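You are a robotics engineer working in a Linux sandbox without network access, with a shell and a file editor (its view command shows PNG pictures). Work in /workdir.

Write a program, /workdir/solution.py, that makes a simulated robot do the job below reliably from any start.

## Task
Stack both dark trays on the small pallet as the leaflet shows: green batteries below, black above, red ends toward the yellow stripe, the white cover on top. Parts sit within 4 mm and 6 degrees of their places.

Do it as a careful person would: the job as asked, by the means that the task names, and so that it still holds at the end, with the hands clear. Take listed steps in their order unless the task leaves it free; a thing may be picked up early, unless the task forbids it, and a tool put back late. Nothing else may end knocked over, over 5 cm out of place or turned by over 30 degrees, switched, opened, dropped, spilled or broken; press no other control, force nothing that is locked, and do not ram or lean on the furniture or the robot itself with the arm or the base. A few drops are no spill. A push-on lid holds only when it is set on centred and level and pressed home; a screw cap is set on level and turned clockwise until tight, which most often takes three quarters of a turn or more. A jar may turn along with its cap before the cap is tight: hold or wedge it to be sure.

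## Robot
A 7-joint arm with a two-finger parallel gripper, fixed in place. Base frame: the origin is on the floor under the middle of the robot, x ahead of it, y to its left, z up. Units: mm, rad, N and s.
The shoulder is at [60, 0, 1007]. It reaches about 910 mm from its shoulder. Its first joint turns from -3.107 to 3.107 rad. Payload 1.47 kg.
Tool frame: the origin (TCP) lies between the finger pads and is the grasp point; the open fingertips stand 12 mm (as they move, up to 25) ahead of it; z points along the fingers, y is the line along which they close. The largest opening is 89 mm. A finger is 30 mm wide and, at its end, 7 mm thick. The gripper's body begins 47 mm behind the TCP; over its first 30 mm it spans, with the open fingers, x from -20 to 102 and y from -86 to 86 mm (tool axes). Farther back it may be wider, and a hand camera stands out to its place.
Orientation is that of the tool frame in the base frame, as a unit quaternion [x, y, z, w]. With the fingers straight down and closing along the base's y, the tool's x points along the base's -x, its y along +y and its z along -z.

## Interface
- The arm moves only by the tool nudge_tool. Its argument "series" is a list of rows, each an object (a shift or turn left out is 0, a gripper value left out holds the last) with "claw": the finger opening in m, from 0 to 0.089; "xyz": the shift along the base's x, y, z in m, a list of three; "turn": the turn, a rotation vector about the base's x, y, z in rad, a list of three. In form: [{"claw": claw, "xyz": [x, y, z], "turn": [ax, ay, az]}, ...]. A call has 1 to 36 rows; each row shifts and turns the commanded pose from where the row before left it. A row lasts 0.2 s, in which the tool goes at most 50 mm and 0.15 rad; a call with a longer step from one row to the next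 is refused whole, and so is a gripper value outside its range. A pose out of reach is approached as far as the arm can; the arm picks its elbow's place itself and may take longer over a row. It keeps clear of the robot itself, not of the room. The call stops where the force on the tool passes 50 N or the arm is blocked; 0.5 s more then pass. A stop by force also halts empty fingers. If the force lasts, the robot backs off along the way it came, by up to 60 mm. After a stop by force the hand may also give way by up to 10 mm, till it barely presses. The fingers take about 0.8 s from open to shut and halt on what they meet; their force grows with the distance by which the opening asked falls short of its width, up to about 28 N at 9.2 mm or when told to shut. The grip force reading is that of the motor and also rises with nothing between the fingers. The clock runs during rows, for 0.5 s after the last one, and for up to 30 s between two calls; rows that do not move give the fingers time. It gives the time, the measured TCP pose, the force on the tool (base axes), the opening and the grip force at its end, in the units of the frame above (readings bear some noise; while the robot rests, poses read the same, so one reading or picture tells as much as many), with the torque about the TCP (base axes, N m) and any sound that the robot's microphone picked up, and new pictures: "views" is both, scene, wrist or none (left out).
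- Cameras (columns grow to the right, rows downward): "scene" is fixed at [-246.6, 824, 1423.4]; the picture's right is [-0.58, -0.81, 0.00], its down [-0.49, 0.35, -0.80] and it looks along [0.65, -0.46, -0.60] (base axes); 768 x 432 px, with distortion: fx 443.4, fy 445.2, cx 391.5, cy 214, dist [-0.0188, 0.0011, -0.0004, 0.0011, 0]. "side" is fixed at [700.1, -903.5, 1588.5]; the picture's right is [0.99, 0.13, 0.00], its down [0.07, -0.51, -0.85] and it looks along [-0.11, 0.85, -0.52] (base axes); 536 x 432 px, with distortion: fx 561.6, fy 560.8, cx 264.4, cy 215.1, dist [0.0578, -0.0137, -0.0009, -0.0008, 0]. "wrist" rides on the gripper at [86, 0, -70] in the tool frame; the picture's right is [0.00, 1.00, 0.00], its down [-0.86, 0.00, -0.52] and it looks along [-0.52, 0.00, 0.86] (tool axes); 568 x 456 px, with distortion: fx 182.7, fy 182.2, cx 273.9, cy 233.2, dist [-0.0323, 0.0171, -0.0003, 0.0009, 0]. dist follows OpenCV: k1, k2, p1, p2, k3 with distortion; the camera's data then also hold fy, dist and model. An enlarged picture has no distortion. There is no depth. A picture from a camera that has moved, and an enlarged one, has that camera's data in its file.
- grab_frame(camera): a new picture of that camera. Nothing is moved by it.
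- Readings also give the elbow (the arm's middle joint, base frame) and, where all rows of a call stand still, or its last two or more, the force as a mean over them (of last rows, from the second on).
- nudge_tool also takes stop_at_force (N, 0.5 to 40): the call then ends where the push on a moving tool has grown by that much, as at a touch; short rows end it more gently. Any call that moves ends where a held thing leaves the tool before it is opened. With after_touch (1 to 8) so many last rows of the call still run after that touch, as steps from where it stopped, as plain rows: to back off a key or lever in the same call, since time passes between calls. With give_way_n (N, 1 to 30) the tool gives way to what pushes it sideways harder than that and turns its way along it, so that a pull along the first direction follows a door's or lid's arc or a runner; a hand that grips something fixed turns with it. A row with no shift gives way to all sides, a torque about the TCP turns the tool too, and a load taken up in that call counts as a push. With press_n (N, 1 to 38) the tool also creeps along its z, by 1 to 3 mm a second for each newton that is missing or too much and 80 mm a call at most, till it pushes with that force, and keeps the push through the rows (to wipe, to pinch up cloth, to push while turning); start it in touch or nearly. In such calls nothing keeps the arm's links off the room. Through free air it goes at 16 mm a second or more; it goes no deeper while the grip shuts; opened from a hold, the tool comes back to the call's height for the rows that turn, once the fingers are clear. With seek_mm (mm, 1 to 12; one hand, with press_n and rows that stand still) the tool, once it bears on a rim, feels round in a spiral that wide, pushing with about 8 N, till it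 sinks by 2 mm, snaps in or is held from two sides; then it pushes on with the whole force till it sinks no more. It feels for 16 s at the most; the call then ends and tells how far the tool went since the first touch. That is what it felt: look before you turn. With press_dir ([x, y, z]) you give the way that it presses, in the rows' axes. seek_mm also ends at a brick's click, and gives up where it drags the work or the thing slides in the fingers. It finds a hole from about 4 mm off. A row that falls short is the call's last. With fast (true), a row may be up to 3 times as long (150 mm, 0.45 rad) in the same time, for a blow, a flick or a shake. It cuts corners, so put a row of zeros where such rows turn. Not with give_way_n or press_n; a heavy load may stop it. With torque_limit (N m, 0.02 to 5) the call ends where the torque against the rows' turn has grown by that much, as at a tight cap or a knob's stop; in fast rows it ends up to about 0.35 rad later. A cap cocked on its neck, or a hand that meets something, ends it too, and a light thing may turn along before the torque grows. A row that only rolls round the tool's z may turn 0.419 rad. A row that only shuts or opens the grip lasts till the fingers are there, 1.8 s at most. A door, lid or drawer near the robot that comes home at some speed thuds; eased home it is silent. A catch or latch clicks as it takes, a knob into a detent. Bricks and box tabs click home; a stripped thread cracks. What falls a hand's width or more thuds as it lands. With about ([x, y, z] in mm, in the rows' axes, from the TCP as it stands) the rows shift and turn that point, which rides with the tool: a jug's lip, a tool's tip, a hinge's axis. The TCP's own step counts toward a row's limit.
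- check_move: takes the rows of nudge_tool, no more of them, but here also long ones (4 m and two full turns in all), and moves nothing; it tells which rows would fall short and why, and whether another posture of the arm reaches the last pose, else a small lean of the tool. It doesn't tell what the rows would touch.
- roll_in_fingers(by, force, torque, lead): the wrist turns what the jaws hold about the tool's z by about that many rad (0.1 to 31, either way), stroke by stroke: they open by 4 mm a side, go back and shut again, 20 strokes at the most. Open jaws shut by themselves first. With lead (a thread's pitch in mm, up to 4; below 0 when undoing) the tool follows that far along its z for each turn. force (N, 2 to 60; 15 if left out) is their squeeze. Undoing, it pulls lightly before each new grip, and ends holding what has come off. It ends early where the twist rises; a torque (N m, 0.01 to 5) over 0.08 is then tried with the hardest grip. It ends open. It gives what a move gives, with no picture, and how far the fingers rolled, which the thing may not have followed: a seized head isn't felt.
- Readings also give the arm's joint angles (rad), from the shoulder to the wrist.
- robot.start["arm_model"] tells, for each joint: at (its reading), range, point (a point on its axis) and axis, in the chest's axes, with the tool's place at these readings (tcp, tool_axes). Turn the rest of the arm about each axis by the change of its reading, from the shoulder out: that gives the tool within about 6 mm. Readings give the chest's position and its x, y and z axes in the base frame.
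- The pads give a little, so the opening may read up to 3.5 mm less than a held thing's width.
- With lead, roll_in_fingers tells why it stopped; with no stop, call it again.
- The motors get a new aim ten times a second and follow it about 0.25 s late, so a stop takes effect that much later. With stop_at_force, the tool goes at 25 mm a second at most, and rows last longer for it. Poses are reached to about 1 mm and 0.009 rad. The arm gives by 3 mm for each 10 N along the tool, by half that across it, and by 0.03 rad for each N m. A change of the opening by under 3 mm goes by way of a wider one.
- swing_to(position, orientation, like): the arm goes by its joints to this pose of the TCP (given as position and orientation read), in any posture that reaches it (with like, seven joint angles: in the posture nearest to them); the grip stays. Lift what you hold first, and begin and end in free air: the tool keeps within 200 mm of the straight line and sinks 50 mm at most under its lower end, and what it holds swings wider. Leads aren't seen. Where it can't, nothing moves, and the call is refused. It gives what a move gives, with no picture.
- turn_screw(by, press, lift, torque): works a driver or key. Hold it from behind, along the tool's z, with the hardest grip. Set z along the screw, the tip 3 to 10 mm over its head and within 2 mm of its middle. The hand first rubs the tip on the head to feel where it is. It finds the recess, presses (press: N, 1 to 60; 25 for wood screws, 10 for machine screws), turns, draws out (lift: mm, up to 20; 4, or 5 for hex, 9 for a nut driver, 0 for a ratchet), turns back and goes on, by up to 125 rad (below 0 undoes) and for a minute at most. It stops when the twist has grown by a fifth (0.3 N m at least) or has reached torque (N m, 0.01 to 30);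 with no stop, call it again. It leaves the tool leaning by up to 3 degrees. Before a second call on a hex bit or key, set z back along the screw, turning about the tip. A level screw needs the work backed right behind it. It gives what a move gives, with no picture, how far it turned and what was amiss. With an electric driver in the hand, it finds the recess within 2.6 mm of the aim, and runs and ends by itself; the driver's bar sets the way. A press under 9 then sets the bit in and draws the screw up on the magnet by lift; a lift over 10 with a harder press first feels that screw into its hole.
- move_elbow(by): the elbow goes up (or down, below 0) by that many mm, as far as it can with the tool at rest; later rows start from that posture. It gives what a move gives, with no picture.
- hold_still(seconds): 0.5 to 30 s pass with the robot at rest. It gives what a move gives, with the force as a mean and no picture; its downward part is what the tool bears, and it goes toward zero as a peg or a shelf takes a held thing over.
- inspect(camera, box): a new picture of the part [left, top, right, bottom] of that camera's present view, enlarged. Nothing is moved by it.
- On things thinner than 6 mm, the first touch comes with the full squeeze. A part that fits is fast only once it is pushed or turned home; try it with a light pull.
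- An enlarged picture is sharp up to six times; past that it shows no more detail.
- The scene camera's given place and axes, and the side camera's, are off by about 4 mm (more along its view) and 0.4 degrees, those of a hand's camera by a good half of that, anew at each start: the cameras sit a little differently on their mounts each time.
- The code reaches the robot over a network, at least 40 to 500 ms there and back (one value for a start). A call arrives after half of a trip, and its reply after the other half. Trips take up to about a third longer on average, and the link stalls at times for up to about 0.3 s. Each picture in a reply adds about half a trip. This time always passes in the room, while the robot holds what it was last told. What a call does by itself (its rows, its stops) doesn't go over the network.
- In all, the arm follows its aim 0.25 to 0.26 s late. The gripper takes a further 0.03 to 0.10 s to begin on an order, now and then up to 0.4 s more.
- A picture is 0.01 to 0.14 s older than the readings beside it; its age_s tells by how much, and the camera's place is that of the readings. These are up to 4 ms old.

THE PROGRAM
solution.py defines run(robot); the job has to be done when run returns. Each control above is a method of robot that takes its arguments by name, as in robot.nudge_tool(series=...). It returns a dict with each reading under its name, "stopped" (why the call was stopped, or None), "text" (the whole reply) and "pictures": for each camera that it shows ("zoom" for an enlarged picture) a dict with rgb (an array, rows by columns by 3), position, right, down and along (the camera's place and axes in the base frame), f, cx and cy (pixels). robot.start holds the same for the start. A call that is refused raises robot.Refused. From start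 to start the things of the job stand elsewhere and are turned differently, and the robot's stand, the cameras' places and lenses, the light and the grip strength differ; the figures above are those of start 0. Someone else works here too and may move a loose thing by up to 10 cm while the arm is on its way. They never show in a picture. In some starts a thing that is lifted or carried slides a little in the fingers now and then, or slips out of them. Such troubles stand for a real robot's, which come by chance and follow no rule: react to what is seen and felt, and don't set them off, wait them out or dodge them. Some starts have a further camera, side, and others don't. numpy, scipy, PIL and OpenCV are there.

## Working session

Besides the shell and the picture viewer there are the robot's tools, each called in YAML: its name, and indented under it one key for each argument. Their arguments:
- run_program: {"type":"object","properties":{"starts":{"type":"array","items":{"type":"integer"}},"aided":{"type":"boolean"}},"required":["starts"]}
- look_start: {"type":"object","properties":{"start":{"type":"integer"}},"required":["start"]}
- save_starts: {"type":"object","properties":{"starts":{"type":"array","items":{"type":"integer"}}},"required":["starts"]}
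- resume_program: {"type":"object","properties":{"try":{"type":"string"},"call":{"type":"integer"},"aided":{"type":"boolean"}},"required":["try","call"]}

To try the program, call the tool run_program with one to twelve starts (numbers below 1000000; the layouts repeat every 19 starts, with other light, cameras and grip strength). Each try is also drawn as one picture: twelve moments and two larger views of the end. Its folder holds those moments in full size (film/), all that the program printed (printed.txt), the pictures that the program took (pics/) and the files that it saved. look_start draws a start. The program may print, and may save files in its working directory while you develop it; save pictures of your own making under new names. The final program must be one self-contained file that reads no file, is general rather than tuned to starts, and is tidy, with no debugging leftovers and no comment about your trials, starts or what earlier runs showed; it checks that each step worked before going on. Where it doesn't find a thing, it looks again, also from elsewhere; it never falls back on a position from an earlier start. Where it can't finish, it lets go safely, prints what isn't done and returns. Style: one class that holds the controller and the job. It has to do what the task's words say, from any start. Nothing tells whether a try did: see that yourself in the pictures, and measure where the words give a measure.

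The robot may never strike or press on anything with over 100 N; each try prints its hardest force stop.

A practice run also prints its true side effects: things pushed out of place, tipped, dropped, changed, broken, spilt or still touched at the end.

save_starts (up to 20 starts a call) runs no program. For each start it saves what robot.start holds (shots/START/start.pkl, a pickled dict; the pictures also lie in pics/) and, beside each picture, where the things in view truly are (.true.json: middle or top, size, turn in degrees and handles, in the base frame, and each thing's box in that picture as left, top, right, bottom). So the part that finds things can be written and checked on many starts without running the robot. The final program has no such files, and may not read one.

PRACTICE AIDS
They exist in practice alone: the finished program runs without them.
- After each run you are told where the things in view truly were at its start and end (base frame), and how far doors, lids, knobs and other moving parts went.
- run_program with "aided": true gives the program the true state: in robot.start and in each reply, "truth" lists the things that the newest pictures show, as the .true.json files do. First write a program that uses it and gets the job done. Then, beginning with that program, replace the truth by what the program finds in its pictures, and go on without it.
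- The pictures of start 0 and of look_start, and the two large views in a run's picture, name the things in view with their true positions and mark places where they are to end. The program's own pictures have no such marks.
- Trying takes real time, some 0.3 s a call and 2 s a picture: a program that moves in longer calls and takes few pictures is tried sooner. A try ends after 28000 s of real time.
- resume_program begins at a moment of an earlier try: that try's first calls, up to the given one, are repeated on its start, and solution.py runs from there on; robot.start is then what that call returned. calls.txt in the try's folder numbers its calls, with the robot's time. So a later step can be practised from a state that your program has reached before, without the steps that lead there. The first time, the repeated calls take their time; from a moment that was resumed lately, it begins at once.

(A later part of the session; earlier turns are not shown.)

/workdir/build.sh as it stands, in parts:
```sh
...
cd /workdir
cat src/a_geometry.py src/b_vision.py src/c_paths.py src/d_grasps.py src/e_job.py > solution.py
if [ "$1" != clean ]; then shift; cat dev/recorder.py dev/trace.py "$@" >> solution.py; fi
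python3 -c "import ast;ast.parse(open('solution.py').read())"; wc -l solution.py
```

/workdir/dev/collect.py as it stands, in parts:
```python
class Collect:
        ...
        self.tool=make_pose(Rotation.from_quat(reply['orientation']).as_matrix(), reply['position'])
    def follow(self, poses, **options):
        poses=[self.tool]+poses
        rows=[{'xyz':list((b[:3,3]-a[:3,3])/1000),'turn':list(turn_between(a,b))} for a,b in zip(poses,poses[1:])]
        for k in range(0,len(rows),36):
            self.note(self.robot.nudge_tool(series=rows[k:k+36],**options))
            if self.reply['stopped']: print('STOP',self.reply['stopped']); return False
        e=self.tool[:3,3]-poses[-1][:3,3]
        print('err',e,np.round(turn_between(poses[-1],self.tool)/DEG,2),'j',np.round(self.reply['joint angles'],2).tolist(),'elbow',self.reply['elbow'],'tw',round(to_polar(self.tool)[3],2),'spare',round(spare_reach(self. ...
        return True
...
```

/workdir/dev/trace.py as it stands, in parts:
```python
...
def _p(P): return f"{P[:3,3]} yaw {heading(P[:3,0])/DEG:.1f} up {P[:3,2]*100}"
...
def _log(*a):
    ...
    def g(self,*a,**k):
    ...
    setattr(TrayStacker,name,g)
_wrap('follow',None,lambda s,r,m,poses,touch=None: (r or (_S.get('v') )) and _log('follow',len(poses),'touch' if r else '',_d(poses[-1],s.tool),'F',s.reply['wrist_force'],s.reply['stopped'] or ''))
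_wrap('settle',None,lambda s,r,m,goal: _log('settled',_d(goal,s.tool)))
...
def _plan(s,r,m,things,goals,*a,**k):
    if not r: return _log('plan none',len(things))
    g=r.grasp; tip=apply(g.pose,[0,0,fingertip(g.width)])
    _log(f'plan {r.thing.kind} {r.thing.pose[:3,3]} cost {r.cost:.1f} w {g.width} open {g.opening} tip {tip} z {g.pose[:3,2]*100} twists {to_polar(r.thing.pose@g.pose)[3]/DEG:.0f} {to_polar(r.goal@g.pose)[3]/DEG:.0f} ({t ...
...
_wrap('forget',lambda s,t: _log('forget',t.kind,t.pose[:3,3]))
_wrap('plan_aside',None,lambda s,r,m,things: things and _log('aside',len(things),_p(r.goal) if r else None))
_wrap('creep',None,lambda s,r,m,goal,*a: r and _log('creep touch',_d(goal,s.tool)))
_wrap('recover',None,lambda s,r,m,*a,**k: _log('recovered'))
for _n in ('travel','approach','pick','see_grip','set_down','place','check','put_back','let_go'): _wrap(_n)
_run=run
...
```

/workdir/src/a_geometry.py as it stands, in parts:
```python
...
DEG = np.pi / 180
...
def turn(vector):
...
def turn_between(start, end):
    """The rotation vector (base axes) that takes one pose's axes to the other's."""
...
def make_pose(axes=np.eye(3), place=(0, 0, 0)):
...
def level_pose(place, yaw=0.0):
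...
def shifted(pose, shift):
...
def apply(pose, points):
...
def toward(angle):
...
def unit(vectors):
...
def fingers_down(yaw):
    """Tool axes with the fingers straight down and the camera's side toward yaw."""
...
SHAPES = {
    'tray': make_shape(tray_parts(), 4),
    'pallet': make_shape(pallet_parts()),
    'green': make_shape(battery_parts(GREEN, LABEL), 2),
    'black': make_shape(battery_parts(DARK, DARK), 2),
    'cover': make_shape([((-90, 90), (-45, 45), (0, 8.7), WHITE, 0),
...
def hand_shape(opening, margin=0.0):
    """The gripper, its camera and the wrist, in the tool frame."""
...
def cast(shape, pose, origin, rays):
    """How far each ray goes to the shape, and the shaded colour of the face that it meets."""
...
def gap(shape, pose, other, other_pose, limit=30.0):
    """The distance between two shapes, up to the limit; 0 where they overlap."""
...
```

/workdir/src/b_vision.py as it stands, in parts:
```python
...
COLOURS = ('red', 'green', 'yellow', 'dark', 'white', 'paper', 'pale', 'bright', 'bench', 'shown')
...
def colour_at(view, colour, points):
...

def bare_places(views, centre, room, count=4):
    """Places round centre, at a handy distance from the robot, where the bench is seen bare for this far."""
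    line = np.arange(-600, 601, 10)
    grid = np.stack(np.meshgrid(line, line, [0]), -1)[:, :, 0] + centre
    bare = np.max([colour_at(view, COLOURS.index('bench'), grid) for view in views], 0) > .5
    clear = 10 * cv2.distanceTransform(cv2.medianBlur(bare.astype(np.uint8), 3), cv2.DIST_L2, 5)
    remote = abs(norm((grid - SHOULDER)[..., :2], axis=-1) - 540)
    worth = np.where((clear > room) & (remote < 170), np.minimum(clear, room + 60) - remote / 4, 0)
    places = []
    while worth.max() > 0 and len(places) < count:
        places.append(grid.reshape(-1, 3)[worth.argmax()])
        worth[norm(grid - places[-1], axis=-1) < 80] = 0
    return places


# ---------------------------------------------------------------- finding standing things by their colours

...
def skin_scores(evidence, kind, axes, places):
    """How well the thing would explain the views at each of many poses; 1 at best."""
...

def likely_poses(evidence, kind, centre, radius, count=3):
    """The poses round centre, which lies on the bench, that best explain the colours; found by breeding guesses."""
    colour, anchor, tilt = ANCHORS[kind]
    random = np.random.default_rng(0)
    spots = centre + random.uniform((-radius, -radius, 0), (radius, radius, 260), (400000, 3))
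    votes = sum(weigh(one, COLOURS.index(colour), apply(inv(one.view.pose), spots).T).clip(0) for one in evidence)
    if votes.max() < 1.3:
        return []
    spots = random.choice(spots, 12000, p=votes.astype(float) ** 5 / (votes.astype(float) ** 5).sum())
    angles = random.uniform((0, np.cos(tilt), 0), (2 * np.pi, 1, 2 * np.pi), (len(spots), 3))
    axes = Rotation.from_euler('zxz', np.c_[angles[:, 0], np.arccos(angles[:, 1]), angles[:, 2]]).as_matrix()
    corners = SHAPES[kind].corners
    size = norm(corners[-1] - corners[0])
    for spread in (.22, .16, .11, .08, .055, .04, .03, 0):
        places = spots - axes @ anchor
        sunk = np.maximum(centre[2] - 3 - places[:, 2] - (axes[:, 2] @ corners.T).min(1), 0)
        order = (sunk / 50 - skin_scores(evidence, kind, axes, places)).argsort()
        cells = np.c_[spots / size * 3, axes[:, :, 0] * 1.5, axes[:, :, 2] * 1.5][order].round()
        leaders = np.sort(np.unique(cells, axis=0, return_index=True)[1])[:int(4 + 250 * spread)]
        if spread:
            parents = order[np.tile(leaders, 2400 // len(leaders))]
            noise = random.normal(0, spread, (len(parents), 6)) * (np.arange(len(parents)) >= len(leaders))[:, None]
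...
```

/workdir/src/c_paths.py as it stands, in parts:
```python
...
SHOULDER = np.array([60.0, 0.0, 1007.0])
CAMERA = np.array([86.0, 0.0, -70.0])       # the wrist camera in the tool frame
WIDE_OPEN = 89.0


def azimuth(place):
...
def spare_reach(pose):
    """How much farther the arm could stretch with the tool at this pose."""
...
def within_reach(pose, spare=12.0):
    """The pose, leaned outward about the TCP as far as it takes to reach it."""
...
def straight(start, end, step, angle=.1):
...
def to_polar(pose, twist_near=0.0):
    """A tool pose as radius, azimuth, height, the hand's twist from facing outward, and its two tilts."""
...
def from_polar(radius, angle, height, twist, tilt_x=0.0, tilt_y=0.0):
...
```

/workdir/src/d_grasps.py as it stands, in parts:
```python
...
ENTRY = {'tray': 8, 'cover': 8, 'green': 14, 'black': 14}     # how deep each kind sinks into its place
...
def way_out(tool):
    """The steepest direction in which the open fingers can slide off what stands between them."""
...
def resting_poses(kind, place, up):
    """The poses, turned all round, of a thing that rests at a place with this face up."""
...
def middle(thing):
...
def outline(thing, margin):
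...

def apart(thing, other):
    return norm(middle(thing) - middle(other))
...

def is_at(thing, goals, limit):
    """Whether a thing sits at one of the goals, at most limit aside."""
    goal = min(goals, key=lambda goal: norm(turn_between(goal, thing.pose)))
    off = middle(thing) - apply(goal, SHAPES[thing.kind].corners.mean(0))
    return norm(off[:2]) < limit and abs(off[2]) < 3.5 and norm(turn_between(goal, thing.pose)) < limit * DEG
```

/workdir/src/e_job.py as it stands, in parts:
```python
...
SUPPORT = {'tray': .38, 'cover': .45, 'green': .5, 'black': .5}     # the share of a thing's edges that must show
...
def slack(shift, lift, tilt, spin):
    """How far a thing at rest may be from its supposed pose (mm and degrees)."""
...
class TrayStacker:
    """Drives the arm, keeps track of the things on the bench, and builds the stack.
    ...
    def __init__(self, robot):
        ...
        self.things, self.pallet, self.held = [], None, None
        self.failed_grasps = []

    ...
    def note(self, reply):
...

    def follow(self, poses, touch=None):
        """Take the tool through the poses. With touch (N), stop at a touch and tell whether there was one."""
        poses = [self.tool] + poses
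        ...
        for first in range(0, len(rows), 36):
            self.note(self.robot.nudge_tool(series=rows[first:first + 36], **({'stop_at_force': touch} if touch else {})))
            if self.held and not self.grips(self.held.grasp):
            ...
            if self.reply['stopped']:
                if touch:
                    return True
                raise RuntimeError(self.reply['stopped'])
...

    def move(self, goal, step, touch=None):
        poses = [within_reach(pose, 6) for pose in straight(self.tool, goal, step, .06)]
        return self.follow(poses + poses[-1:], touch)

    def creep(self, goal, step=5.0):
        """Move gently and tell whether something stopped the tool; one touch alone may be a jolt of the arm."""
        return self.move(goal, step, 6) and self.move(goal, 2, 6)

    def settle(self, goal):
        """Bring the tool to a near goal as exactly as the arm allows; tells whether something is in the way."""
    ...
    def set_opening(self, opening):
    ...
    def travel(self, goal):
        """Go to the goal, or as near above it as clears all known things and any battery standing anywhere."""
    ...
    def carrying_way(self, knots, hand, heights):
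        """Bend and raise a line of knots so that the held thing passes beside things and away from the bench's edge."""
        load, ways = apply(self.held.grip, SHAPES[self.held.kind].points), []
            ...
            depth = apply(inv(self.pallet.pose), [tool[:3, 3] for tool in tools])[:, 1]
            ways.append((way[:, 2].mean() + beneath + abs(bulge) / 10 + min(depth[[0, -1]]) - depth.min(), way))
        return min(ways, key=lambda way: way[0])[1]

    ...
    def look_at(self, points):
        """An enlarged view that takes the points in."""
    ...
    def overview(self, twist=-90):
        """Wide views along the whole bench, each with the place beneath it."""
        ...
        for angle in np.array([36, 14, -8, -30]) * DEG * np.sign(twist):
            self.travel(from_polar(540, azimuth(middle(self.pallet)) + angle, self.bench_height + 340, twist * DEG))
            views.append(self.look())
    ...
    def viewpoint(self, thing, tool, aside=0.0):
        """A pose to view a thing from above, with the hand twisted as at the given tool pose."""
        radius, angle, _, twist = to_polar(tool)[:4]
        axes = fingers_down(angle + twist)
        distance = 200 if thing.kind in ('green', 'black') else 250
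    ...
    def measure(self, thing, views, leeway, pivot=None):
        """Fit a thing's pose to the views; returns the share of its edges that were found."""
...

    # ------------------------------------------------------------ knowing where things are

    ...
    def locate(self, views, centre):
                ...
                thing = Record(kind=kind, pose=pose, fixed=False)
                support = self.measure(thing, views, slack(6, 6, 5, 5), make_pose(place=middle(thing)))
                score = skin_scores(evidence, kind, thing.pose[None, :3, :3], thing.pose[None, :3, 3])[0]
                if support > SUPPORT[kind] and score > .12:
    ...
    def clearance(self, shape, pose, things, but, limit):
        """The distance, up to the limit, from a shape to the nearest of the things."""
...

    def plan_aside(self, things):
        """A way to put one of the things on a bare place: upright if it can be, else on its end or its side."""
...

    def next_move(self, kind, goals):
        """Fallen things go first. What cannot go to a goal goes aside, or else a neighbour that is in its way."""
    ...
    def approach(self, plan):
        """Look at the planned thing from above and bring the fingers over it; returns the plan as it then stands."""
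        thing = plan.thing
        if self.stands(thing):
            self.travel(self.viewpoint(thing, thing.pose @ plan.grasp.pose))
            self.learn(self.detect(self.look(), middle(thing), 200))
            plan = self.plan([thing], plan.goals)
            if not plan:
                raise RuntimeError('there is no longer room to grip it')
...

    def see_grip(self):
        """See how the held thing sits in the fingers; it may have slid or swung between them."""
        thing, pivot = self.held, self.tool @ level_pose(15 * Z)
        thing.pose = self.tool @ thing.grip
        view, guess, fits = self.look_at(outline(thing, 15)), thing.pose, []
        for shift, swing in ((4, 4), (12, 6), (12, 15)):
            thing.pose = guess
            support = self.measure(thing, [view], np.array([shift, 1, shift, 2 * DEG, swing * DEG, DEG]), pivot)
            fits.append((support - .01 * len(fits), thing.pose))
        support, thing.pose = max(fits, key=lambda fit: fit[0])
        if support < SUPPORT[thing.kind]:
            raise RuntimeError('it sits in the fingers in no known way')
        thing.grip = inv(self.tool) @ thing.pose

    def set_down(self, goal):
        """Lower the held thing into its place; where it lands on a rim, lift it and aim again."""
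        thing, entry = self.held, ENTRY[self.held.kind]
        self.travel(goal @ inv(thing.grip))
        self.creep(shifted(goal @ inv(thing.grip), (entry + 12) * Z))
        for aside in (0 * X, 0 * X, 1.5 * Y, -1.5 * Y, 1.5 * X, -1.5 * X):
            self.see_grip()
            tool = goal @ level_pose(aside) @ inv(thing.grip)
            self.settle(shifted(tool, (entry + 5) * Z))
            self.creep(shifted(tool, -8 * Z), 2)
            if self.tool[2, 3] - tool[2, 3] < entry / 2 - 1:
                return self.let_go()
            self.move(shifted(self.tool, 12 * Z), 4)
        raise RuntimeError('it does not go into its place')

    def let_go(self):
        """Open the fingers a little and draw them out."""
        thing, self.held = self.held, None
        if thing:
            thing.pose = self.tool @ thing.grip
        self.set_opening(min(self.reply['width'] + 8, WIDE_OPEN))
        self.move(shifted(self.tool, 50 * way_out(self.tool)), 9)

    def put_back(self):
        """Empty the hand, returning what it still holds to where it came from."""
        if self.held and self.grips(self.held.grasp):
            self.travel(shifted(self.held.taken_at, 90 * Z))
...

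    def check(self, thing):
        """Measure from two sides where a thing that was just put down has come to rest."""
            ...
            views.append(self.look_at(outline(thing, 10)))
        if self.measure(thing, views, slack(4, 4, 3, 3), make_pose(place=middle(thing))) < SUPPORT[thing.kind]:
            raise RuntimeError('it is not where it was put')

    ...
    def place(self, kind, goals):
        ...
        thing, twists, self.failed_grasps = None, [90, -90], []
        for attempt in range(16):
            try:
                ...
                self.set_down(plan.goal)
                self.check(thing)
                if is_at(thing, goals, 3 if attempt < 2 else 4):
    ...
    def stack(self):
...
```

View /workdir/v/m.png

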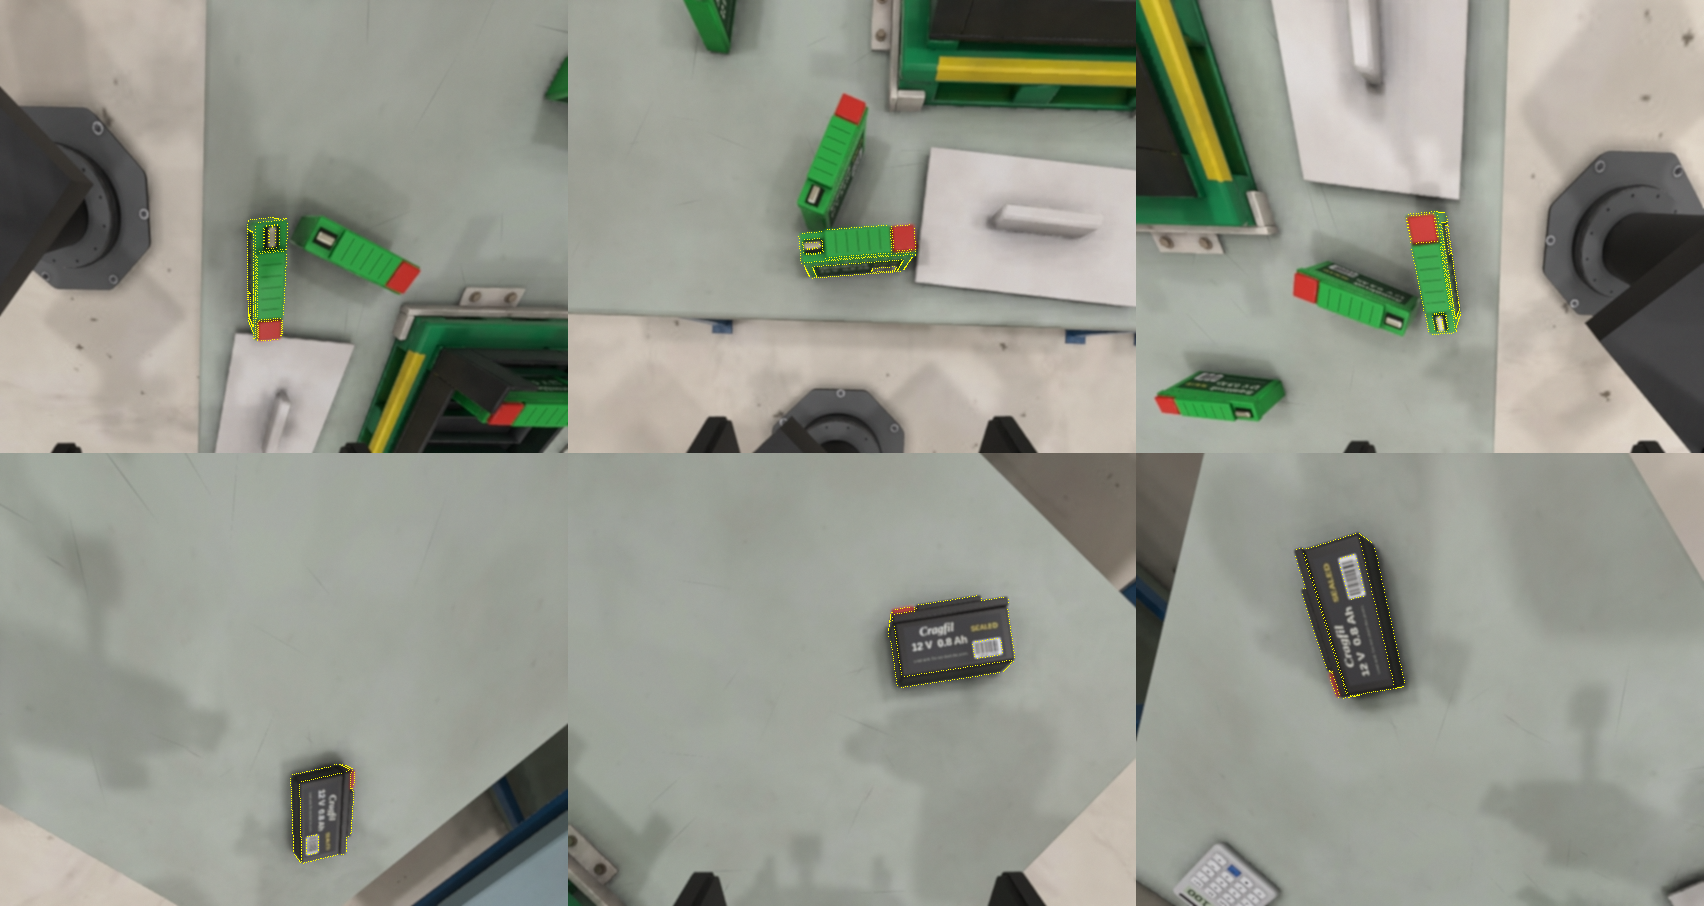

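```bash
cd /workdir && python3 - <<'EOF'
def sub(t,a,b):
    assert t.count(a)==1,(t.count(a),a); return t.replace(a,b)
t=open('src/b_vision.py').read()
a=t.index('def bare_places'); b=t.index('# ---------------------------------------------------------------- finding standing')
t=t[:a]+'''def bare_places(views, centre, span, room, count):
    """Places within the span of centre where the bench is seen bare for this much room; the handiest first."""
    line = np.arange(-600, 601, 10)
    grid = np.stack(np.meshgrid(line, line, [0]), -1)[:, :, 0] + centre
    bare = np.max([colour_at(view, COLOURS.index('bench'), grid) for view in views], 0) > .5
    clear = 10 * cv2.distanceTransform(cv2.medianBlur(bare.astype(np.uint8), 3), cv2.DIST_L2, 5)
    worth = np.minimum(clear, room + 60) - abs(norm((grid - SHOULDER)[..., :2], axis=-1) - HANDY_RADIUS) / 4
    worth[(clear < room) | (norm(grid - centre, axis=-1) > span)] = -np.inf
    places = []
    while worth.max() > -np.inf and len(places) < count:
        places.append(grid.reshape(-1, 3)[worth.argmax()])
        worth[norm(grid - places[-1], axis=-1) < room] = -np.inf
    return places


'''+t[b:]
t=sub(t,"""    axes = Rotation.from_euler('zxz', np.c_[angles[:, 0], np.arccos(angles[:, 1]), angles[:, 2]]).as_matrix()
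""","""    angles[:, 1] = np.arccos(angles[:, 1])
    angles[::2, :2] = np.round(angles[::2, :2] / (np.pi / 2)) * np.pi / 2       # every other guess lies flat
    axes = Rotation.from_euler('zxz', angles).as_matrix()
""")
t=sub(t,"order = (sunk / 50 - skin_scores(evidence, kind, axes, places)).argsort()","order = (sunk / 50 - .2 * abs(axes[:, 2]).max(1) - skin_scores(evidence, kind, axes, places)).argsort()")
t=sub(t,"centre, radius, count=3):","centre, radius, count=4):")
open('src/b_vision.py','w').write(t)

t=open('src/c_paths.py').read()
t=sub(t,"WIDE_OPEN = 89.0\n","HANDY_RADIUS = 540.0                        # here the hand can come down at any lean\nWIDE_OPEN = 89.0\n")
open('src/c_paths.py','w').write(t)

t=open('src/d_grasps.py').read()
t=sub(t,'''def apart(thing, other):''','''def extent(thing, direction):
    """How far it is from a thing's middle to its surface in this direction."""
    return 200 - cast(SHAPES[thing.kind], thing.pose, middle(thing) + 200 * direction, -direction[None])[0][0]


def touching(point, axes):
    """The tool pose with these axes whose shut fingertips rest on the point."""
    points = hand_shape(0).points @ axes.T
    return make_pose(axes, point - points[points[:, 2] < points[:, 2].min() + 1].mean(0))


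def apart(thing, other):''')
a=t.index('def is_at')
t=t[:a]+'''def is_at(thing, goals, limit):
    """Whether a thing sits at one of the goals, with its middle at most limit aside and no corner perched."""
    goal = min(goals, key=lambda goal: norm(turn_between(goal, thing.pose)))
    off = outline(thing, 0) - apply(goal, SHAPES[thing.kind].corners)
    return norm(off.mean(0)[:2]) < limit and abs(off[:, 2]).max() < limit and norm(turn_between(goal, thing.pose)) < 4 * DEG
'''
open('src/d_grasps.py','w').write(t)

t=open('src/e_job.py').read()
t=t.replace('failed_grasps','tried_grasps')
t=sub(t,'''    def follow(self, poses, touch=None):
        """Take the tool through the poses. With touch (N), stop at a touch and tell whether there was one."""''','''    def follow(self, poses, **options):
        """Take the tool through the poses. With stop_at_force, tell whether it ended at a touch."""''')
t=sub(t,"**({'stop_at_force': touch} if touch else {})))","**options))")
t=sub(t,"                if touch:\n","                if 'stop_at_force' in options:\n")
t=sub(t,"def move(self, goal, step, touch=None):","def move(self, goal, step, **options):")
t=sub(t,"return self.follow(poses + poses[-1:], touch)","return self.follow(poses + poses[-1:], **options)")
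t=sub(t,"return self.move(goal, step, 6) and self.move(goal, 2, 6)","return self.move(goal, step, stop_at_force=6) and self.move(goal, 2, stop_at_force=6)")
t=sub(t,'''            ways.append((way[:, 2].mean() + beneath + abs(bulge) / 10 + min(depth[[0, -1]]) - depth.min(), way))
''','''            astray = abs(bulge) / 10 + np.maximum(way[:, 0] - 700, 0).mean() + min(depth[[0, -1]]) - depth.min()
            ways.append((way[:, 2].mean() + beneath + astray, way))
''')
t=sub(t,'''"""Bend and raise a line of knots so that the held thing passes beside things and away from the bench's edge."""''','''"""Bend and raise a line of knots: beside things rather than over them, and away from the bench's edge."""''')
t=sub(t,"from_polar(540, azimuth","from_polar(HANDY_RADIUS, azimuth")
t=sub(t,"radius, angle, _, twist = to_polar(tool)[:4]\n        axes = fingers_down(angle + twist)","axes = fingers_down(to_polar(tool)[[1, 3]].sum())")
t=sub(t,'''    # ------------------------------------------------------------ knowing where''','''    def measure_from(self, guesses, thing, views, pivot):
        """The same from several guesses (pose, leeway, doubt), keeping the best."""
        fits = []
        for thing.pose, leeway, doubt in guesses:
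            fits.append((self.measure(thing, views, leeway, pivot) - doubt, thing.pose))
        support, thing.pose = max(fits, key=lambda fit: fit[0])
        return support

    # ------------------------------------------------------------ knowing where''')
t=sub(t,'''                support = self.measure(thing, views, slack(6, 6, 5, 5), make_pose(place=middle(thing)))
''','''                for size in (6, 3):
                    support = self.measure(thing, views, slack(size, size, size, size), make_pose(place=middle(thing)))
''')
a=t.index('    def plan_aside'); b=t.index('    def next_move')
t=t[:a]+'''    def plan_drag(self, thing, views):
        """A way to slide a thing to a bare place nearby, under the shut fingertips."""
        top = middle(thing) + extent(thing, Z) * Z
        for place in bare_places(views, np.r_[top[:2], self.bench_height], 130, 35, 12):
            shift = np.r_[(place - top)[:2], 0]
            steps = np.outer(np.linspace(0, 1, 7), shift)
            if extent(thing, unit(shift)) < .7 * extent(thing, Z) or any(
                    self.clearance(SHAPES[thing.kind], shifted(thing.pose, step), self.things, thing, 1) < .5
                    for step in steps[1:]):
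                continue
            far = min(top, top + shift, key=lambda point: spare_reach(make_pose(fingers_down(0), point)))
            for twist in np.array([0, 45, -45, 90, -90]) * DEG:
                tool = touching(top, within_reach(make_pose(fingers_down(azimuth(top) + twist), far))[:3, :3])
                if (gap(hand_shape(0), shifted(tool, 15 * Z), SHAPES[thing.kind], thing.pose, 3) > 2 and
                        all(self.clearance(hand_shape(0), shifted(tool, step), self.things, thing, 3) > 2 for step in steps)):
                    return Record(thing=thing, grasp=None, tool=tool, shift=shift)
        return None

    def plan_aside(self, things):
        """A way to put one of the things on a bare place: upright, else on its end or its side, else by dragging."""
        views = self.overview() if things else []
        for faces, thing in product(([Z], [X, -X], [Y, -Y]), things):
            room = norm(SHAPES[thing.kind].corners[-1, :2]) + 30
            plan = self.plan([thing], [pose for place in bare_places(views, self.pallet.pose[:3, 3], 600, room, 4)
                                       for up in faces for pose in resting_poses(thing.kind, place, up)])
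            if plan:
                return plan
        return next(filter(None, (self.plan_drag(thing, views) for thing in things)), None)

'''+t[b:]
a=t.index('    def see_grip'); b=t.index('    def let_go')
t=t[:a]+'''    def see_grip(self):
        """See how the held thing sits in the fingers; it may have slid down or swung between them."""
        thing, closing, down = self.held, self.tool[:3, 1], -way_out(self.tool)
        thing.pose = self.tool @ thing.grip
        pivot = make_pose(np.c_[np.cross(closing, down), closing, down], apply(self.tool, 15 * Z))
        guesses = [(shifted(thing.pose, slid * down), np.r_[shift, 1.5, max(shift, 4), np.multiply((2, swing, 1), DEG)], doubt)
                   for slid, shift, swing, doubt in ((0, 2, 4, 0), (6, 2, 5, .02), (12, 2, 5, .02), (18, 2, 5, .02),
                                                     (6, 12, 15, .06))]
        if self.measure_from(guesses, thing, [self.look_at(outline(thing, 20))], pivot) < SUPPORT[thing.kind]:
            raise RuntimeError('it sits in the fingers in no known way')
        thing.grip = inv(self.tool) @ thing.pose

    def set_down(self, goal):
        """Lower the held thing into its place; where it lands on a rim, lift it and aim again."""
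        thing, entry = self.held, ENTRY[self.held.kind]
        self.travel(goal @ inv(thing.grip))
        self.creep(shifted(goal @ inv(thing.grip), (entry + 12) * Z))
        for aside in (0 * X, 0 * X, 1.5 * Y, -1.5 * Y, 1.5 * X, -1.5 * X):
            self.see_grip()
            tool = goal @ level_pose(aside) @ inv(thing.grip)
            self.settle(shifted(tool, (entry + 5) * Z))
            self.creep(shifted(tool, -8 * Z), 2)
            height = self.tool[2, 3] - tool[2, 3]
            if height < entry / 2 - 1:
                self.settle(shifted(tool, (height + 1.5) * Z))
                return self.let_go()
            self.move(shifted(self.tool, 12 * Z), 4)
        raise RuntimeError('it does not go into its place')

    def drag(self, plan):
        self.travel(shifted(plan.tool, 50 * Z))
        self.set_opening(0)
        self.creep(shifted(plan.tool, 12 * Z))
        if not self.creep(shifted(plan.tool, -10 * Z), 2) or self.tool[2, 3] > plan.tool[2, 3] + 18:
            raise RuntimeError('the fingertips did not find its top')
        self.follow(straight(self.tool, shifted(self.tool, plan.shift), 4), press_n=10, press_dir=[0, 0, -1])
        plan.thing.pose = shifted(plan.thing.pose, plan.shift)
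        self.move(shifted(self.tool, 20 * Z), 7)

'''+t[b:]
t=sub(t,"def check(self, thing):","def check(self, thing, goal):")
t=sub(t,"""        if self.measure(thing, views, slack(4, 4, 3, 3), make_pose(place=middle(thing))) < SUPPORT[thing.kind]:
""","""        guesses = [(thing.pose, slack(4, 4, 3, 3), .02), (goal, slack(3, 1.5, .5, 2), 0)]
        if self.measure_from(guesses, thing, views, make_pose(place=middle(thing))) < SUPPORT[thing.kind]:
""")
t=sub(t,"""                thing = plan.thing
                plan = self.approach(plan)
""","""                thing = plan.thing
                if not plan.grasp:
                    self.drag(plan)
                    continue
                plan = self.approach(plan)
""")
t=sub(t,"self.check(thing)","self.check(thing, plan.goal)")
t=sub(t,"for attempt in range(16):","for attempt in range(20):")
open('src/e_job.py','w').write(t)

t=open('dev/trace.py').read()
t=sub(t,"lambda s,r,m,poses,touch=None:","lambda s,r,m,poses,**k:")
t=sub(t,"s.reply['stopped'] or ''))","(s.reply['stopped'] or '')[:18]))")
t=sub(t,"    if not r: return _log('plan none',len(things))","    if not r: return things and _log('plan none',len(things))")
t=sub(t,"_log('aside',len(things),_p(r.goal) if r else None))","_log('aside',len(things),(_p(r.goal) if r.grasp else ('drag',r.shift)) if r else None))")
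t=sub(t,"'put_back','let_go'","'put_back','let_go','drag'")
open('dev/trace.py','w').write(t)
EOF
cat > dev/x_drop.py <<'EOF'

_follow=TrayStacker.follow; _travel=TrayStacker.travel; _H={'drops':0}
def _tr(self,goal):
    if 'rng' not in _H: _H['rng']=np.random.default_rng(int(abs(np.sum(self.robot.start['position'])*1000))+SEED)
    _H['on']=bool(self.held) and _H['drops']<MOST and _H['rng'].random()<CHANCE[self.held.kind]
    try: _travel(self,goal)
    finally: _H['on']=False
def _fo(self,poses,**k):
    if not _H.get('on'): return _follow(self,poses,**k)
    _H['on']=False; _H['drops']+=1; g=_H['rng']; n=min(int(g.integers(2,len(poses)+1)),len(poses)); tilt=g.random()<TILT
    head=poses[:n]; tail=poses[n:n+3]
    if tilt:
        a=toward(g.uniform(0,6.3))*g.uniform(12,32)*DEG*(1 if self.held.kind in('green','black') else .2); e=head[-1]
        head=head+straight(e,within_reach(make_pose(turn(a)@e[:3,:3],e[:3,3]+14*Z)),20); tail=[]
    P=[self.tool]+head+tail+(tail or head)[-1:]*2
    rows=[{'xyz':((b[:3,3]-a[:3,3])/1000).tolist(),'turn':turn_between(a,b).tolist()} for a,b in zip(P,P[1:])]
    rows[max(len(head)-(2 if tail else 0),0)]['claw']=min(self.reply['width']+14,89)/1000
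    for i in range(0,len(rows),36): self.note(self.robot.nudge_tool(series=rows[i:i+36]))
    _log('## DROP',self.held.kind,f'row {n}/{len(poses)}','tilt' if tilt else '',self.tool[:3,3])
    raise RuntimeError('forced drop')
TrayStacker.travel=_tr; TrayStacker.follow=_fo
_print=print
def print(*a,**k):
    if 'forced drop' not in str(a[0]) or k: _print(*a,**k)
EOF
echo "SEED=0; MOST=5; TILT=.6; CHANCE={'green':.4,'black':.5,'tray':.35,'cover':.4}" > dev/x_cfg.py
./build.sh dev dev/x_cfg.py dev/x_drop.py && python3 dev/t_loc.py 011_start4:0 011_start4:1 011_start9:0 011_start9:1 011_start0:0
```

```text
1519 solution.py
011_start4:0 green 0.63->0.57 sup 0.62 [334.8 284.3 768.5] x [-77.7  62.9   1. ] z [  0.9  -0.5 100. ]
011_start4:0 green 0.62->0.57 sup 0.64 [334.8 284.3 768.5] x [-77.6  63.1   0.7] z [  0.6  -0.4 100. ]
011_start4:0 green 0.56->0.39 sup 0.39 [334.1 283.7 773.2] x [-78.2  56.3  26.8] z [ 20.8 -17.   96.3]
011_start4:0 green 0.56->0.49 sup 0.43 [329.2 286.9 776.2] x [-78.3  56.8  25.3] z [ 19.4 -16.2  96.7]
011_start4:1 green 0.64->0.59 sup 0.74 [334.5 284.7 768.5] x [-77.9  62.7   1. ] z [  0.3  -1.1 100. ]
011_start4:1 green 0.64->0.59 sup 0.74 [334.5 284.7 768.4] x [-77.8  62.8   1.1] z [  0.5  -1.2 100. ]
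011_start4:1 green 0.60->0.57 sup 0.48 [332.2 287.7 772.5] x [-76.6  61.7  18.3] z [ 11.4 -15.1  98.2]
011_start4:1 green 0.59->0.57 sup 0.53 [332.1 286.3 771.7] x [-77.3  61.8  14.6] z [11.4 -9.1 98.9]
011_start9:0 green 0.70->0.67 sup 0.80 [200.5 419.5 768.8] x [70.1 71.3  0.1] z [  0.2  -0.4 100. ]
011_start9:0 green 0.68->0.67 sup 0.79 [200.5 419.5 768.8] x [70.1 71.3  0.1] z [  0.2  -0.4 100. ]
011_start9:0 green 0.63->0.46 sup 0.28 [200.8 418.6 781.2] x [66.6 66.7 33.4] z [-24.1 -23.2  94.2]
011_start9:0 green 0.63->0.48 sup 0.25 [205.9 424.7 778.6] x [63.8 64.6 41.9] z [-28.7 -30.5  90.8]
011_start9:1 green 0.66->0.62 sup 0.74 [368.3 518.  768. ] x [-37.   92.9   0.7] z [  0.4  -0.6 100. ]
011_start9:1 green 0.62->0.63 sup 0.74 [368.3 518.  767.9] x [-37.   92.9   0.7] z [  0.4  -0.6 100. ]
011_start9:1 green 0.60->0.61 sup 0.57 [367.3 519.9 769.2] x [-37.   92.4   9.4] z [ 3.1 -8.9 99.6]
011_start9:1 green 0.60->0.60 sup 0.54 [366.4 521.7 770.5] x [-37.1  92.   12.7] z [  4.6 -11.8  99.2]
011_start0:0 black 0.70->0.66 sup 0.87 [771.7 129.7 768.8] x [ 97.4 -22.6  -0.2] z [ -0.1  -1.1 100. ]
011_start0:0 black 0.66->0.64 sup 0.28 [772.9 132.1 769.4] x [ 91.8 -39.6  -1.4] z [-11.5 -30.   94.7]
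011_start0:0 black 0.66->0.57 sup 0.29 [772.8 130.5 767.9] x [ 92.3 -38.4  -2.5] z [-11.2 -33.2  93.7]
011_start0:0 black 0.64->0.58 sup 0.22 [775.3 129.  775. ] x [ 91.1 -39.3  12.3] z [-23.7 -25.4  93.8]
```

run_program:
  starts: [20,21,22,25,27,30,31,34]
  aided: true

```text
start 20: the program ran to its end; ended at 1436 s after 660 calls; force stops 0; side effects: none; picture: runs/013_start20/film.png
truly, at the start (base frame, mm): dark pocket tray middle [313.0, 514.0, 780.0], turned -39.0 degrees; slim green battery middle [323.0, 289.0, 769.0], turned 41.0 degrees; slim green battery middle [254.0, 359.0, 769.0], turned -129.0 degrees; slim green battery middle [209.0, 276.0, 769.0], turned -51.0 degrees; slim green battery middle [111.0, 426.0, 769.0], turned 34.0 degrees; dark pocket tray middle [843.0, 147.0, 780.0], turned 39.0 degrees; slim black battery middle [512.0, 2.0, 769.0], turned 57.0 degrees; slim black battery middle [667.0, 21.0, 769.0], turned 156.0 degrees; slim black battery middle [579.0, -60.0, 769.0], turned 69.0 degrees; slim black battery middle [699.0, -151.0, 769.0], turned -101.0 degrees; stack cover middle [393.0, 130.0, 759.0], turned -32.0 degrees; small pallet middle [548.0, 265.0, 763.0], turned -45.0 degrees; leaflet middle [675.0, 523.0, 873.0], turned -40.0 degrees
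truly, at the end (base frame, mm): dark pocket tray middle [549.0, 265.0, 820.0], turned -45.0 degrees; slim green battery middle [497.0, 318.0, 821.0], turned 45.0 degrees; slim green battery middle [601.0, 211.0, 821.0], turned 45.0 degrees; slim green battery middle [531.0, 283.0, 821.0], turned 45.0 degrees; slim green battery middle [566.0, 248.0, 821.0], turned 45.0 degrees; dark pocket tray middle [548.0, 265.0, 893.0], turned 135.0 degrees; slim black battery middle [495.0, 318.0, 894.0], turned 46.0 degrees; slim black battery middle [600.0, 212.0, 894.0], turned 45.0 degrees; slim black battery middle [531.0, 282.0, 894.0], turned 45.0 degrees; slim black battery middle [565.0, 247.0, 894.0], turned 45.0 degrees; stack cover middle [547.0, 265.0, 945.0], turned -45.0 degrees; small pallet middle [548.0, 265.0, 763.0], turned -45.0 degrees; leaflet middle [675.0, 523.0, 873.0], turned -40.0 degrees
a green battery: it slipped out of the fingers
The stack is complete.

start 21: the program ran to its end; ended at 1694 s after 823 calls; force stops 0; side effects: none; picture: runs/013_start21/film.png
truly, at the start (base frame, mm): dark pocket tray middle [325.0, 752.0, 780.0], turned -28.0 degrees; slim green battery middle [310.0, 415.0, 769.0], turned 87.0 degrees; slim green battery middle [400.0, 535.0, 769.0], turned -120.0 degrees; slim green battery middle [195.0, 515.0, 769.0], turned 124.0 degrees; slim green battery middle [256.0, 631.0, 769.0], turned -29.0 degrees; dark pocket tray middle [816.0, 248.0, 780.0], turned -50.0 degrees; slim black battery middle [582.0, 178.0, 769.0], turned 42.0 degrees; slim black battery middle [631.0, 162.0, 769.0], turned 42.0 degrees; slim black battery middle [760.0, 108.0, 769.0], turned 160.0 degrees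; slim black battery middle [753.0, -31.0, 769.0], turned -110.0 degrees; stack cover middle [464.0, 302.0, 759.0], turned -40.0 degrees; small pallet middle [583.0, 442.0, 763.0], turned -45.0 degrees
truly, at the end (base frame, mm): dark pocket tray middle [583.0, 442.0, 820.0], turned -45.0 degrees; slim green battery middle [530.0, 496.0, 821.0], turned 44.0 degrees; slim green battery middle [635.0, 389.0, 821.0], turned 44.0 degrees; slim green battery middle [565.0, 460.0, 821.0], turned 45.0 degrees; slim green battery middle [600.0, 424.0, 821.0], turned 45.0 degrees; dark pocket tray middle [583.0, 442.0, 893.0], turned -45.0 degrees; slim black battery middle [600.0, 425.0, 894.0], turned 45.0 degrees; slim black battery middle [636.0, 388.0, 894.0], turned 45.0 degrees; slim black battery middle [565.0, 460.0, 894.0], turned 45.0 degrees; slim black battery middle [530.0, 495.0, 894.0], turned 45.0 degrees; stack cover middle [583.0, 442.0, 945.0], turned -45.0 degrees; small pallet middle [583.0, 442.0, 763.0], turned -45.0 degrees
a tray: it is no longer where it was seen
The stack is complete.

start 22: the program ran to its end; ended at 2343 s after 1011 calls; force stops 0; side effects: none; picture: runs/013_start22/film.png
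truly, at the start (base frame, mm): dark pocket tray middle [315.0, 735.0, 780.0], turned -166.0 degrees; slim green battery middle [198.0, 478.0, 769.0], turned -134.0 degrees; slim green battery middle [64.0, 640.0, 769.0], turned -83.0 degrees; slim green battery middle [104.0, 550.0, 769.0], turned 32.0 degrees; slim green battery middle [146.0, 505.0, 769.0], turned 40.0 degrees; dark pocket tray middle [795.0, 223.0, 780.0], turned 32.0 degrees; slim black battery middle [564.0, 278.0, 769.0], turned 142.0 degrees; slim black battery middle [532.0, 187.0, 769.0], turned -127.0 degrees; slim black battery middle [686.0, 46.0, 769.0], turned 125.0 degrees; slim black battery middle [560.0, 53.0, 769.0], turned -28.0 degrees; stack cover middle [331.0, 348.0, 759.0], turned -47.0 degrees; small pallet middle [477.0, 477.0, 763.0], turned -45.0 degrees
truly, at the end (base frame, mm): dark pocket tray middle [478.0, 477.0, 820.0], turned 135.0 degrees; slim green battery middle [495.0, 460.0, 821.0], turned 46.0 degrees; slim green battery middle [531.0, 425.0, 821.0], turned 46.0 degrees; slim green battery middle [460.0, 496.0, 821.0], turned 45.0 degrees; slim green battery middle [424.0, 530.0, 821.0], turned 46.0 degrees; dark pocket tray middle [478.0, 477.0, 893.0], turned 135.0 degrees; slim black battery middle [424.0, 530.0, 894.0], turned 45.0 degrees; slim black battery middle [137.0, 608.0, 769.0], turned 89.0 degrees; slim black battery middle [487.0, 467.0, 891.0], turned 45.0 degrees; slim black battery middle [456.0, 499.0, 896.0], turned 45.0 degrees; stack cover middle [323.0, 342.0, 759.0], turned -48.0 degrees; small pallet middle [478.0, 478.0, 763.0], turned -45.0 degrees
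a black battery: it slipped out of the fingers
a black battery: it slipped out of the fingers
a black battery: it slipped out of the fingers
Stopped: a black battery could not be found or put in its place.
Not stacked: the cover, a black battery, a black battery.

start 25: the program ran to its end; ended at 870 s after 340 calls; force stops 0; side effects: none; picture: runs/013_start25/film.png
truly, at the start (base frame, mm): dark pocket tray middle [569.0, 242.0, 780.0], turned 92.0 degrees; slim green battery middle [416.0, 17.0, 769.0], turned 6.0 degrees; slim green battery middle [391.0, 117.0, 769.0], turned 1.0 degrees; slim green battery middle [381.0, 172.0, 769.0], turned -173.0 degrees; slim green battery middle [350.0, 235.0, 769.0], turned -161.0 degrees; dark pocket tray middle [566.0, -420.0, 780.0], turned 91.0 degrees; slim black battery middle [428.0, -345.0, 769.0], turned -168.0 degrees; slim black battery middle [342.0, -598.0, 769.0], turned -32.0 degrees; slim black battery middle [682.0, -374.0, 769.0], turned 60.0 degrees; slim black battery middle [514.0, -634.0, 769.0], turned -60.0 degrees; stack cover middle [401.0, -182.0, 759.0], turned -87.0 degrees; small pallet middle [575.0, -150.0, 763.0], turned -90.0 degrees; leaflet middle [819.0, -85.0, 873.0], turned -88.0 degrees
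truly, at the end (base frame, mm): dark pocket tray middle [569.0, 242.0, 780.0], turned 92.0 degrees; slim green battery middle [573.0, -75.0, 821.0], turned 0.0 degrees; slim green battery middle [574.0, -125.0, 821.0], turned 0.0 degrees; slim green battery middle [747.0, -41.0, 752.0], turned -2.0 degrees; slim green battery middle [573.0, -175.0, 821.0], turned 0.0 degrees; dark pocket tray middle [574.0, -150.0, 820.0], turned 90.0 degrees; slim black battery middle [428.0, -345.0, 769.0], turned -168.0 degrees; slim black battery middle [342.0, -598.0, 769.0], turned -32.0 degrees; slim black battery middle [682.0, -374.0, 769.0], turned 60.0 degrees; slim black battery middle [514.0, -634.0, 769.0], turned -60.0 degrees; stack cover middle [399.0, -189.0, 759.0], turned -88.0 degrees; small pallet middle [574.0, -150.0, 763.0], turned -90.0 degrees
Stopped: a green battery could not be found or put in its place.
Not stacked: a tray, the cover, a green battery, a black battery, a black battery, a black battery, a black battery.

start 27: the program ran to its end; ended at 884 s after 352 calls; force stops 0; side effects: none; picture: runs/013_start27/film.png
truly, at the start (base frame, mm): dark pocket tray middle [365.0, 559.0, 780.0], turned 142.0 degrees; slim green battery middle [241.0, 297.0, 769.0], turned -129.0 degrees; slim green battery middle [291.0, 470.0, 769.0], turned -35.0 degrees; slim green battery middle [199.0, 367.0, 769.0], turned -145.0 degrees; slim green battery middle [167.0, 554.0, 769.0], turned -90.0 degrees; dark pocket tray middle [804.0, 149.0, 780.0], turned 89.0 degrees; slim black battery middle [725.0, -133.0, 769.0], turned -138.0 degrees; slim black battery middle [572.0, 50.0, 769.0], turned 21.0 degrees; slim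 black battery middle [605.0, -33.0, 769.0], turned -165.0 degrees; slim black battery middle [706.0, -58.0, 769.0], turned 42.0 degrees; stack cover middle [439.0, 196.0, 759.0], turned -45.0 degrees
truly, at the end (base frame, mm): dark pocket tray middle [548.0, 337.0, 820.0], turned 135.0 degrees; slim green battery middle [566.0, 318.0, 821.0], turned 45.0 degrees; slim green battery middle [495.0, 389.0, 821.0], turned 45.0 degrees; slim green battery middle [531.0, 354.0, 821.0], turned 45.0 degrees; slim green battery middle [343.0, 341.0, 752.0], turned 174.0 degrees; dark pocket tray middle [804.0, 149.0, 780.0], turned 89.0 degrees; slim black battery middle [725.0, -133.0, 769.0], turned -138.0 degrees; slim black battery middle [572.0, 50.0, 769.0], turned 21.0 degrees; slim black battery middle [605.0, -33.0, 769.0], turned -165.0 degrees; slim black battery middle [706.0, -58.0, 769.0], turned 42.0 degrees; stack cover middle [439.0, 196.0, 759.0], turned -45.0 degrees; small pallet middle [548.0, 336.0, 763.0], turned -45.0 degrees
a green battery: it slipped out of the fingers
a green battery: it slipped out of the fingers
a green battery: the arm fell short
a green battery: the arm fell short
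a green battery: the arm fell short
a green battery: the arm fell short
a green battery: the arm fell short
a green battery: the arm fell short
a green battery: the arm fell short
a green battery: the arm fell short
a green battery: the arm fell short
a green battery: the arm fell short
a green battery: the arm fell short
a green battery: the arm fell short
a green battery: the arm fell short
a green battery: the arm fell short
a green battery: the arm fell short
a green battery: the arm fell short
Stopped: a green battery could not be found or put in its place.
Not stacked: a tray, the cover, a green battery, a black battery, a black battery, a black battery, a black battery.

start 30: the program ran to its end; ended at 1191 s after 499 calls; force stops 0; side effects: none; picture: runs/013_start30/film.png
truly, at the start (base frame, mm): dark pocket tray middle [385.0, 613.0, 780.0], turned 63.0 degrees; slim green battery middle [116.0, 635.0, 769.0], turned 19.0 degrees; slim green battery middle [262.0, 390.0, 769.0], turned 4.0 degrees; slim green battery middle [148.0, 495.0, 769.0], turned 143.0 degrees; slim green battery middle [44.0, 486.0, 769.0], turned -80.0 degrees; dark pocket tray middle [813.0, 124.0, 780.0], turned -128.0 degrees; slim black battery middle [532.0, 64.0, 769.0], turned 51.0 degrees; slim black battery middle [658.0, 205.0, 769.0], turned -53.0 degrees; slim black battery middle [633.0, 31.0, 769.0], turned -144.0 degrees; slim black battery middle [666.0, -83.0, 769.0], turned 59.0 degrees; stack cover middle [426.0, 195.0, 759.0], turned -59.0 degrees
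truly, at the end (base frame, mm): dark pocket tray middle [512.0, 371.0, 820.0], turned 135.0 degrees; slim green battery middle [206.0, 613.0, 788.0], turned 121.0 degrees; slim green battery middle [459.0, 425.0, 821.0], turned 45.0 degrees; slim green battery middle [494.0, 388.0, 821.0], turned 45.0 degrees; slim green battery middle [529.0, 354.0, 821.0], turned 45.0 degrees; dark pocket tray middle [813.0, 124.0, 780.0], turned -128.0 degrees; slim black battery middle [532.0, 64.0, 769.0], turned 51.0 degrees; slim black battery middle [658.0, 205.0, 769.0], turned -53.0 degrees; slim black battery middle [633.0, 31.0, 769.0], turned -144.0 degrees; slim black battery middle [666.0, -83.0, 769.0], turned 59.0 degrees; stack cover middle [426.0, 195.0, 759.0], turned -59.0 degrees; small pallet middle [513.0, 371.0, 763.0], turned -45.0 degrees
a tray: it is no longer where it was seen
a green battery: it slipped out of the fingers
a green battery: it sits in the fingers in no known way
a green battery: the arm fell short
a green battery: the arm fell short
Stopped: a green battery could not be found or put in its place.
Not stacked: a tray, the cover, a green battery, a black battery, a black battery, a black battery, a black battery.

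start 31: the program ran to its end; ended at 1348 s after 629 calls; force stops 0; side effects: none; picture: runs/013_start31/film.png
truly, at the start (base frame, mm): dark pocket tray middle [294.0, 588.0, 780.0], turned 29.0 degrees; slim green battery middle [205.0, 352.0, 769.0], turned 64.0 degrees; slim green battery middle [71.0, 443.0, 769.0], turned -71.0 degrees; slim green battery middle [181.0, 719.0, 769.0], turned -173.0 degrees; slim green battery middle [42.0, 622.0, 769.0], turned 178.0 degrees; dark pocket tray middle [788.0, 119.0, 780.0], turned -44.0 degrees; slim black battery middle [421.0, 114.0, 769.0], turned 66.0 degrees; slim black battery middle [633.0, 89.0, 769.0], turned -57.0 degrees; slim black battery middle [499.0, 52.0, 769.0], turned -136.0 degrees; slim black battery middle [435.0, -7.0, 769.0], turned -53.0 degrees; stack cover middle [304.0, 230.0, 759.0], turned -48.0 degrees; small pallet middle [442.0, 371.0, 763.0], turned -45.0 degrees
truly, at the end (base frame, mm): dark pocket tray middle [441.0, 371.0, 820.0], turned -45.0 degrees; slim green battery middle [388.0, 424.0, 821.0], turned 44.0 degrees; slim green battery middle [494.0, 317.0, 821.0], turned 45.0 degrees; slim green battery middle [458.0, 353.0, 821.0], turned 45.0 degrees; slim green battery middle [425.0, 389.0, 821.0], turned 45.0 degrees; dark pocket tray middle [441.0, 371.0, 893.0], turned -45.0 degrees; slim black battery middle [390.0, 425.0, 894.0], turned 45.0 degrees; slim black battery middle [423.0, 388.0, 894.0], turned 45.0 degrees; slim black battery middle [458.0, 353.0, 894.0], turned 45.0 degrees; slim black battery middle [495.0, 318.0, 894.0], turned 45.0 degrees; stack cover middle [441.0, 371.0, 945.0], turned 135.0 degrees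; small pallet middle [442.0, 371.0, 763.0], turned -45.0 degrees
The stack is complete.

start 34: the program ran to its end; ended at 1158 s after 582 calls; force stops 0; side effects: none; picture: runs/013_start34/film.png
truly, at the start (base frame, mm): dark pocket tray middle [696.0, 263.0, 780.0], turned -79.0 degrees; slim green battery middle [513.0, 191.0, 769.0], turned 43.0 degrees; slim green battery middle [390.0, 172.0, 769.0], turned -99.0 degrees; slim green battery middle [397.0, 331.0, 769.0], turned -31.0 degrees; slim green battery middle [530.0, 368.0, 769.0], turned -140.0 degrees; dark pocket tray middle [699.0, -378.0, 780.0], turned 79.0 degrees; slim black battery middle [471.0, -349.0, 769.0], turned 0.0 degrees; slim black battery middle [439.0, -220.0, 769.0], turned -37.0 degrees; slim black battery middle [524.0, -503.0, 769.0], turned 88.0 degrees; slim black battery middle [407.0, -428.0, 769.0], turned -139.0 degrees; stack cover middle [432.0, -13.0, 759.0], turned -98.0 degrees
truly, at the end (base frame, mm): dark pocket tray middle [625.0, -49.0, 820.0], turned -90.0 degrees; slim green battery middle [625.0, 26.0, 821.0], turned 0.0 degrees; slim green battery middle [625.0, -24.0, 821.0], turned 0.0 degrees; slim green battery middle [625.0, -74.0, 821.0], turned 0.0 degrees; slim green battery middle [626.0, -124.0, 821.0], turned 0.0 degrees; dark pocket tray middle [626.0, -50.0, 893.0], turned 90.0 degrees; slim black battery middle [625.0, -25.0, 894.0], turned 0.0 degrees; slim black battery middle [626.0, 26.0, 894.0], turned 0.0 degrees; slim black battery middle [626.0, -124.0, 894.0], turned 0.0 degrees; slim black battery middle [626.0, -74.0, 894.0], turned 0.0 degrees; stack cover middle [625.0, -50.0, 945.0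], turned 90.0 degrees; small pallet middle [625.0, -50.0, 763.0], turned -90.0 degrees
a green battery: it does not go into its place
The stack is complete.
```

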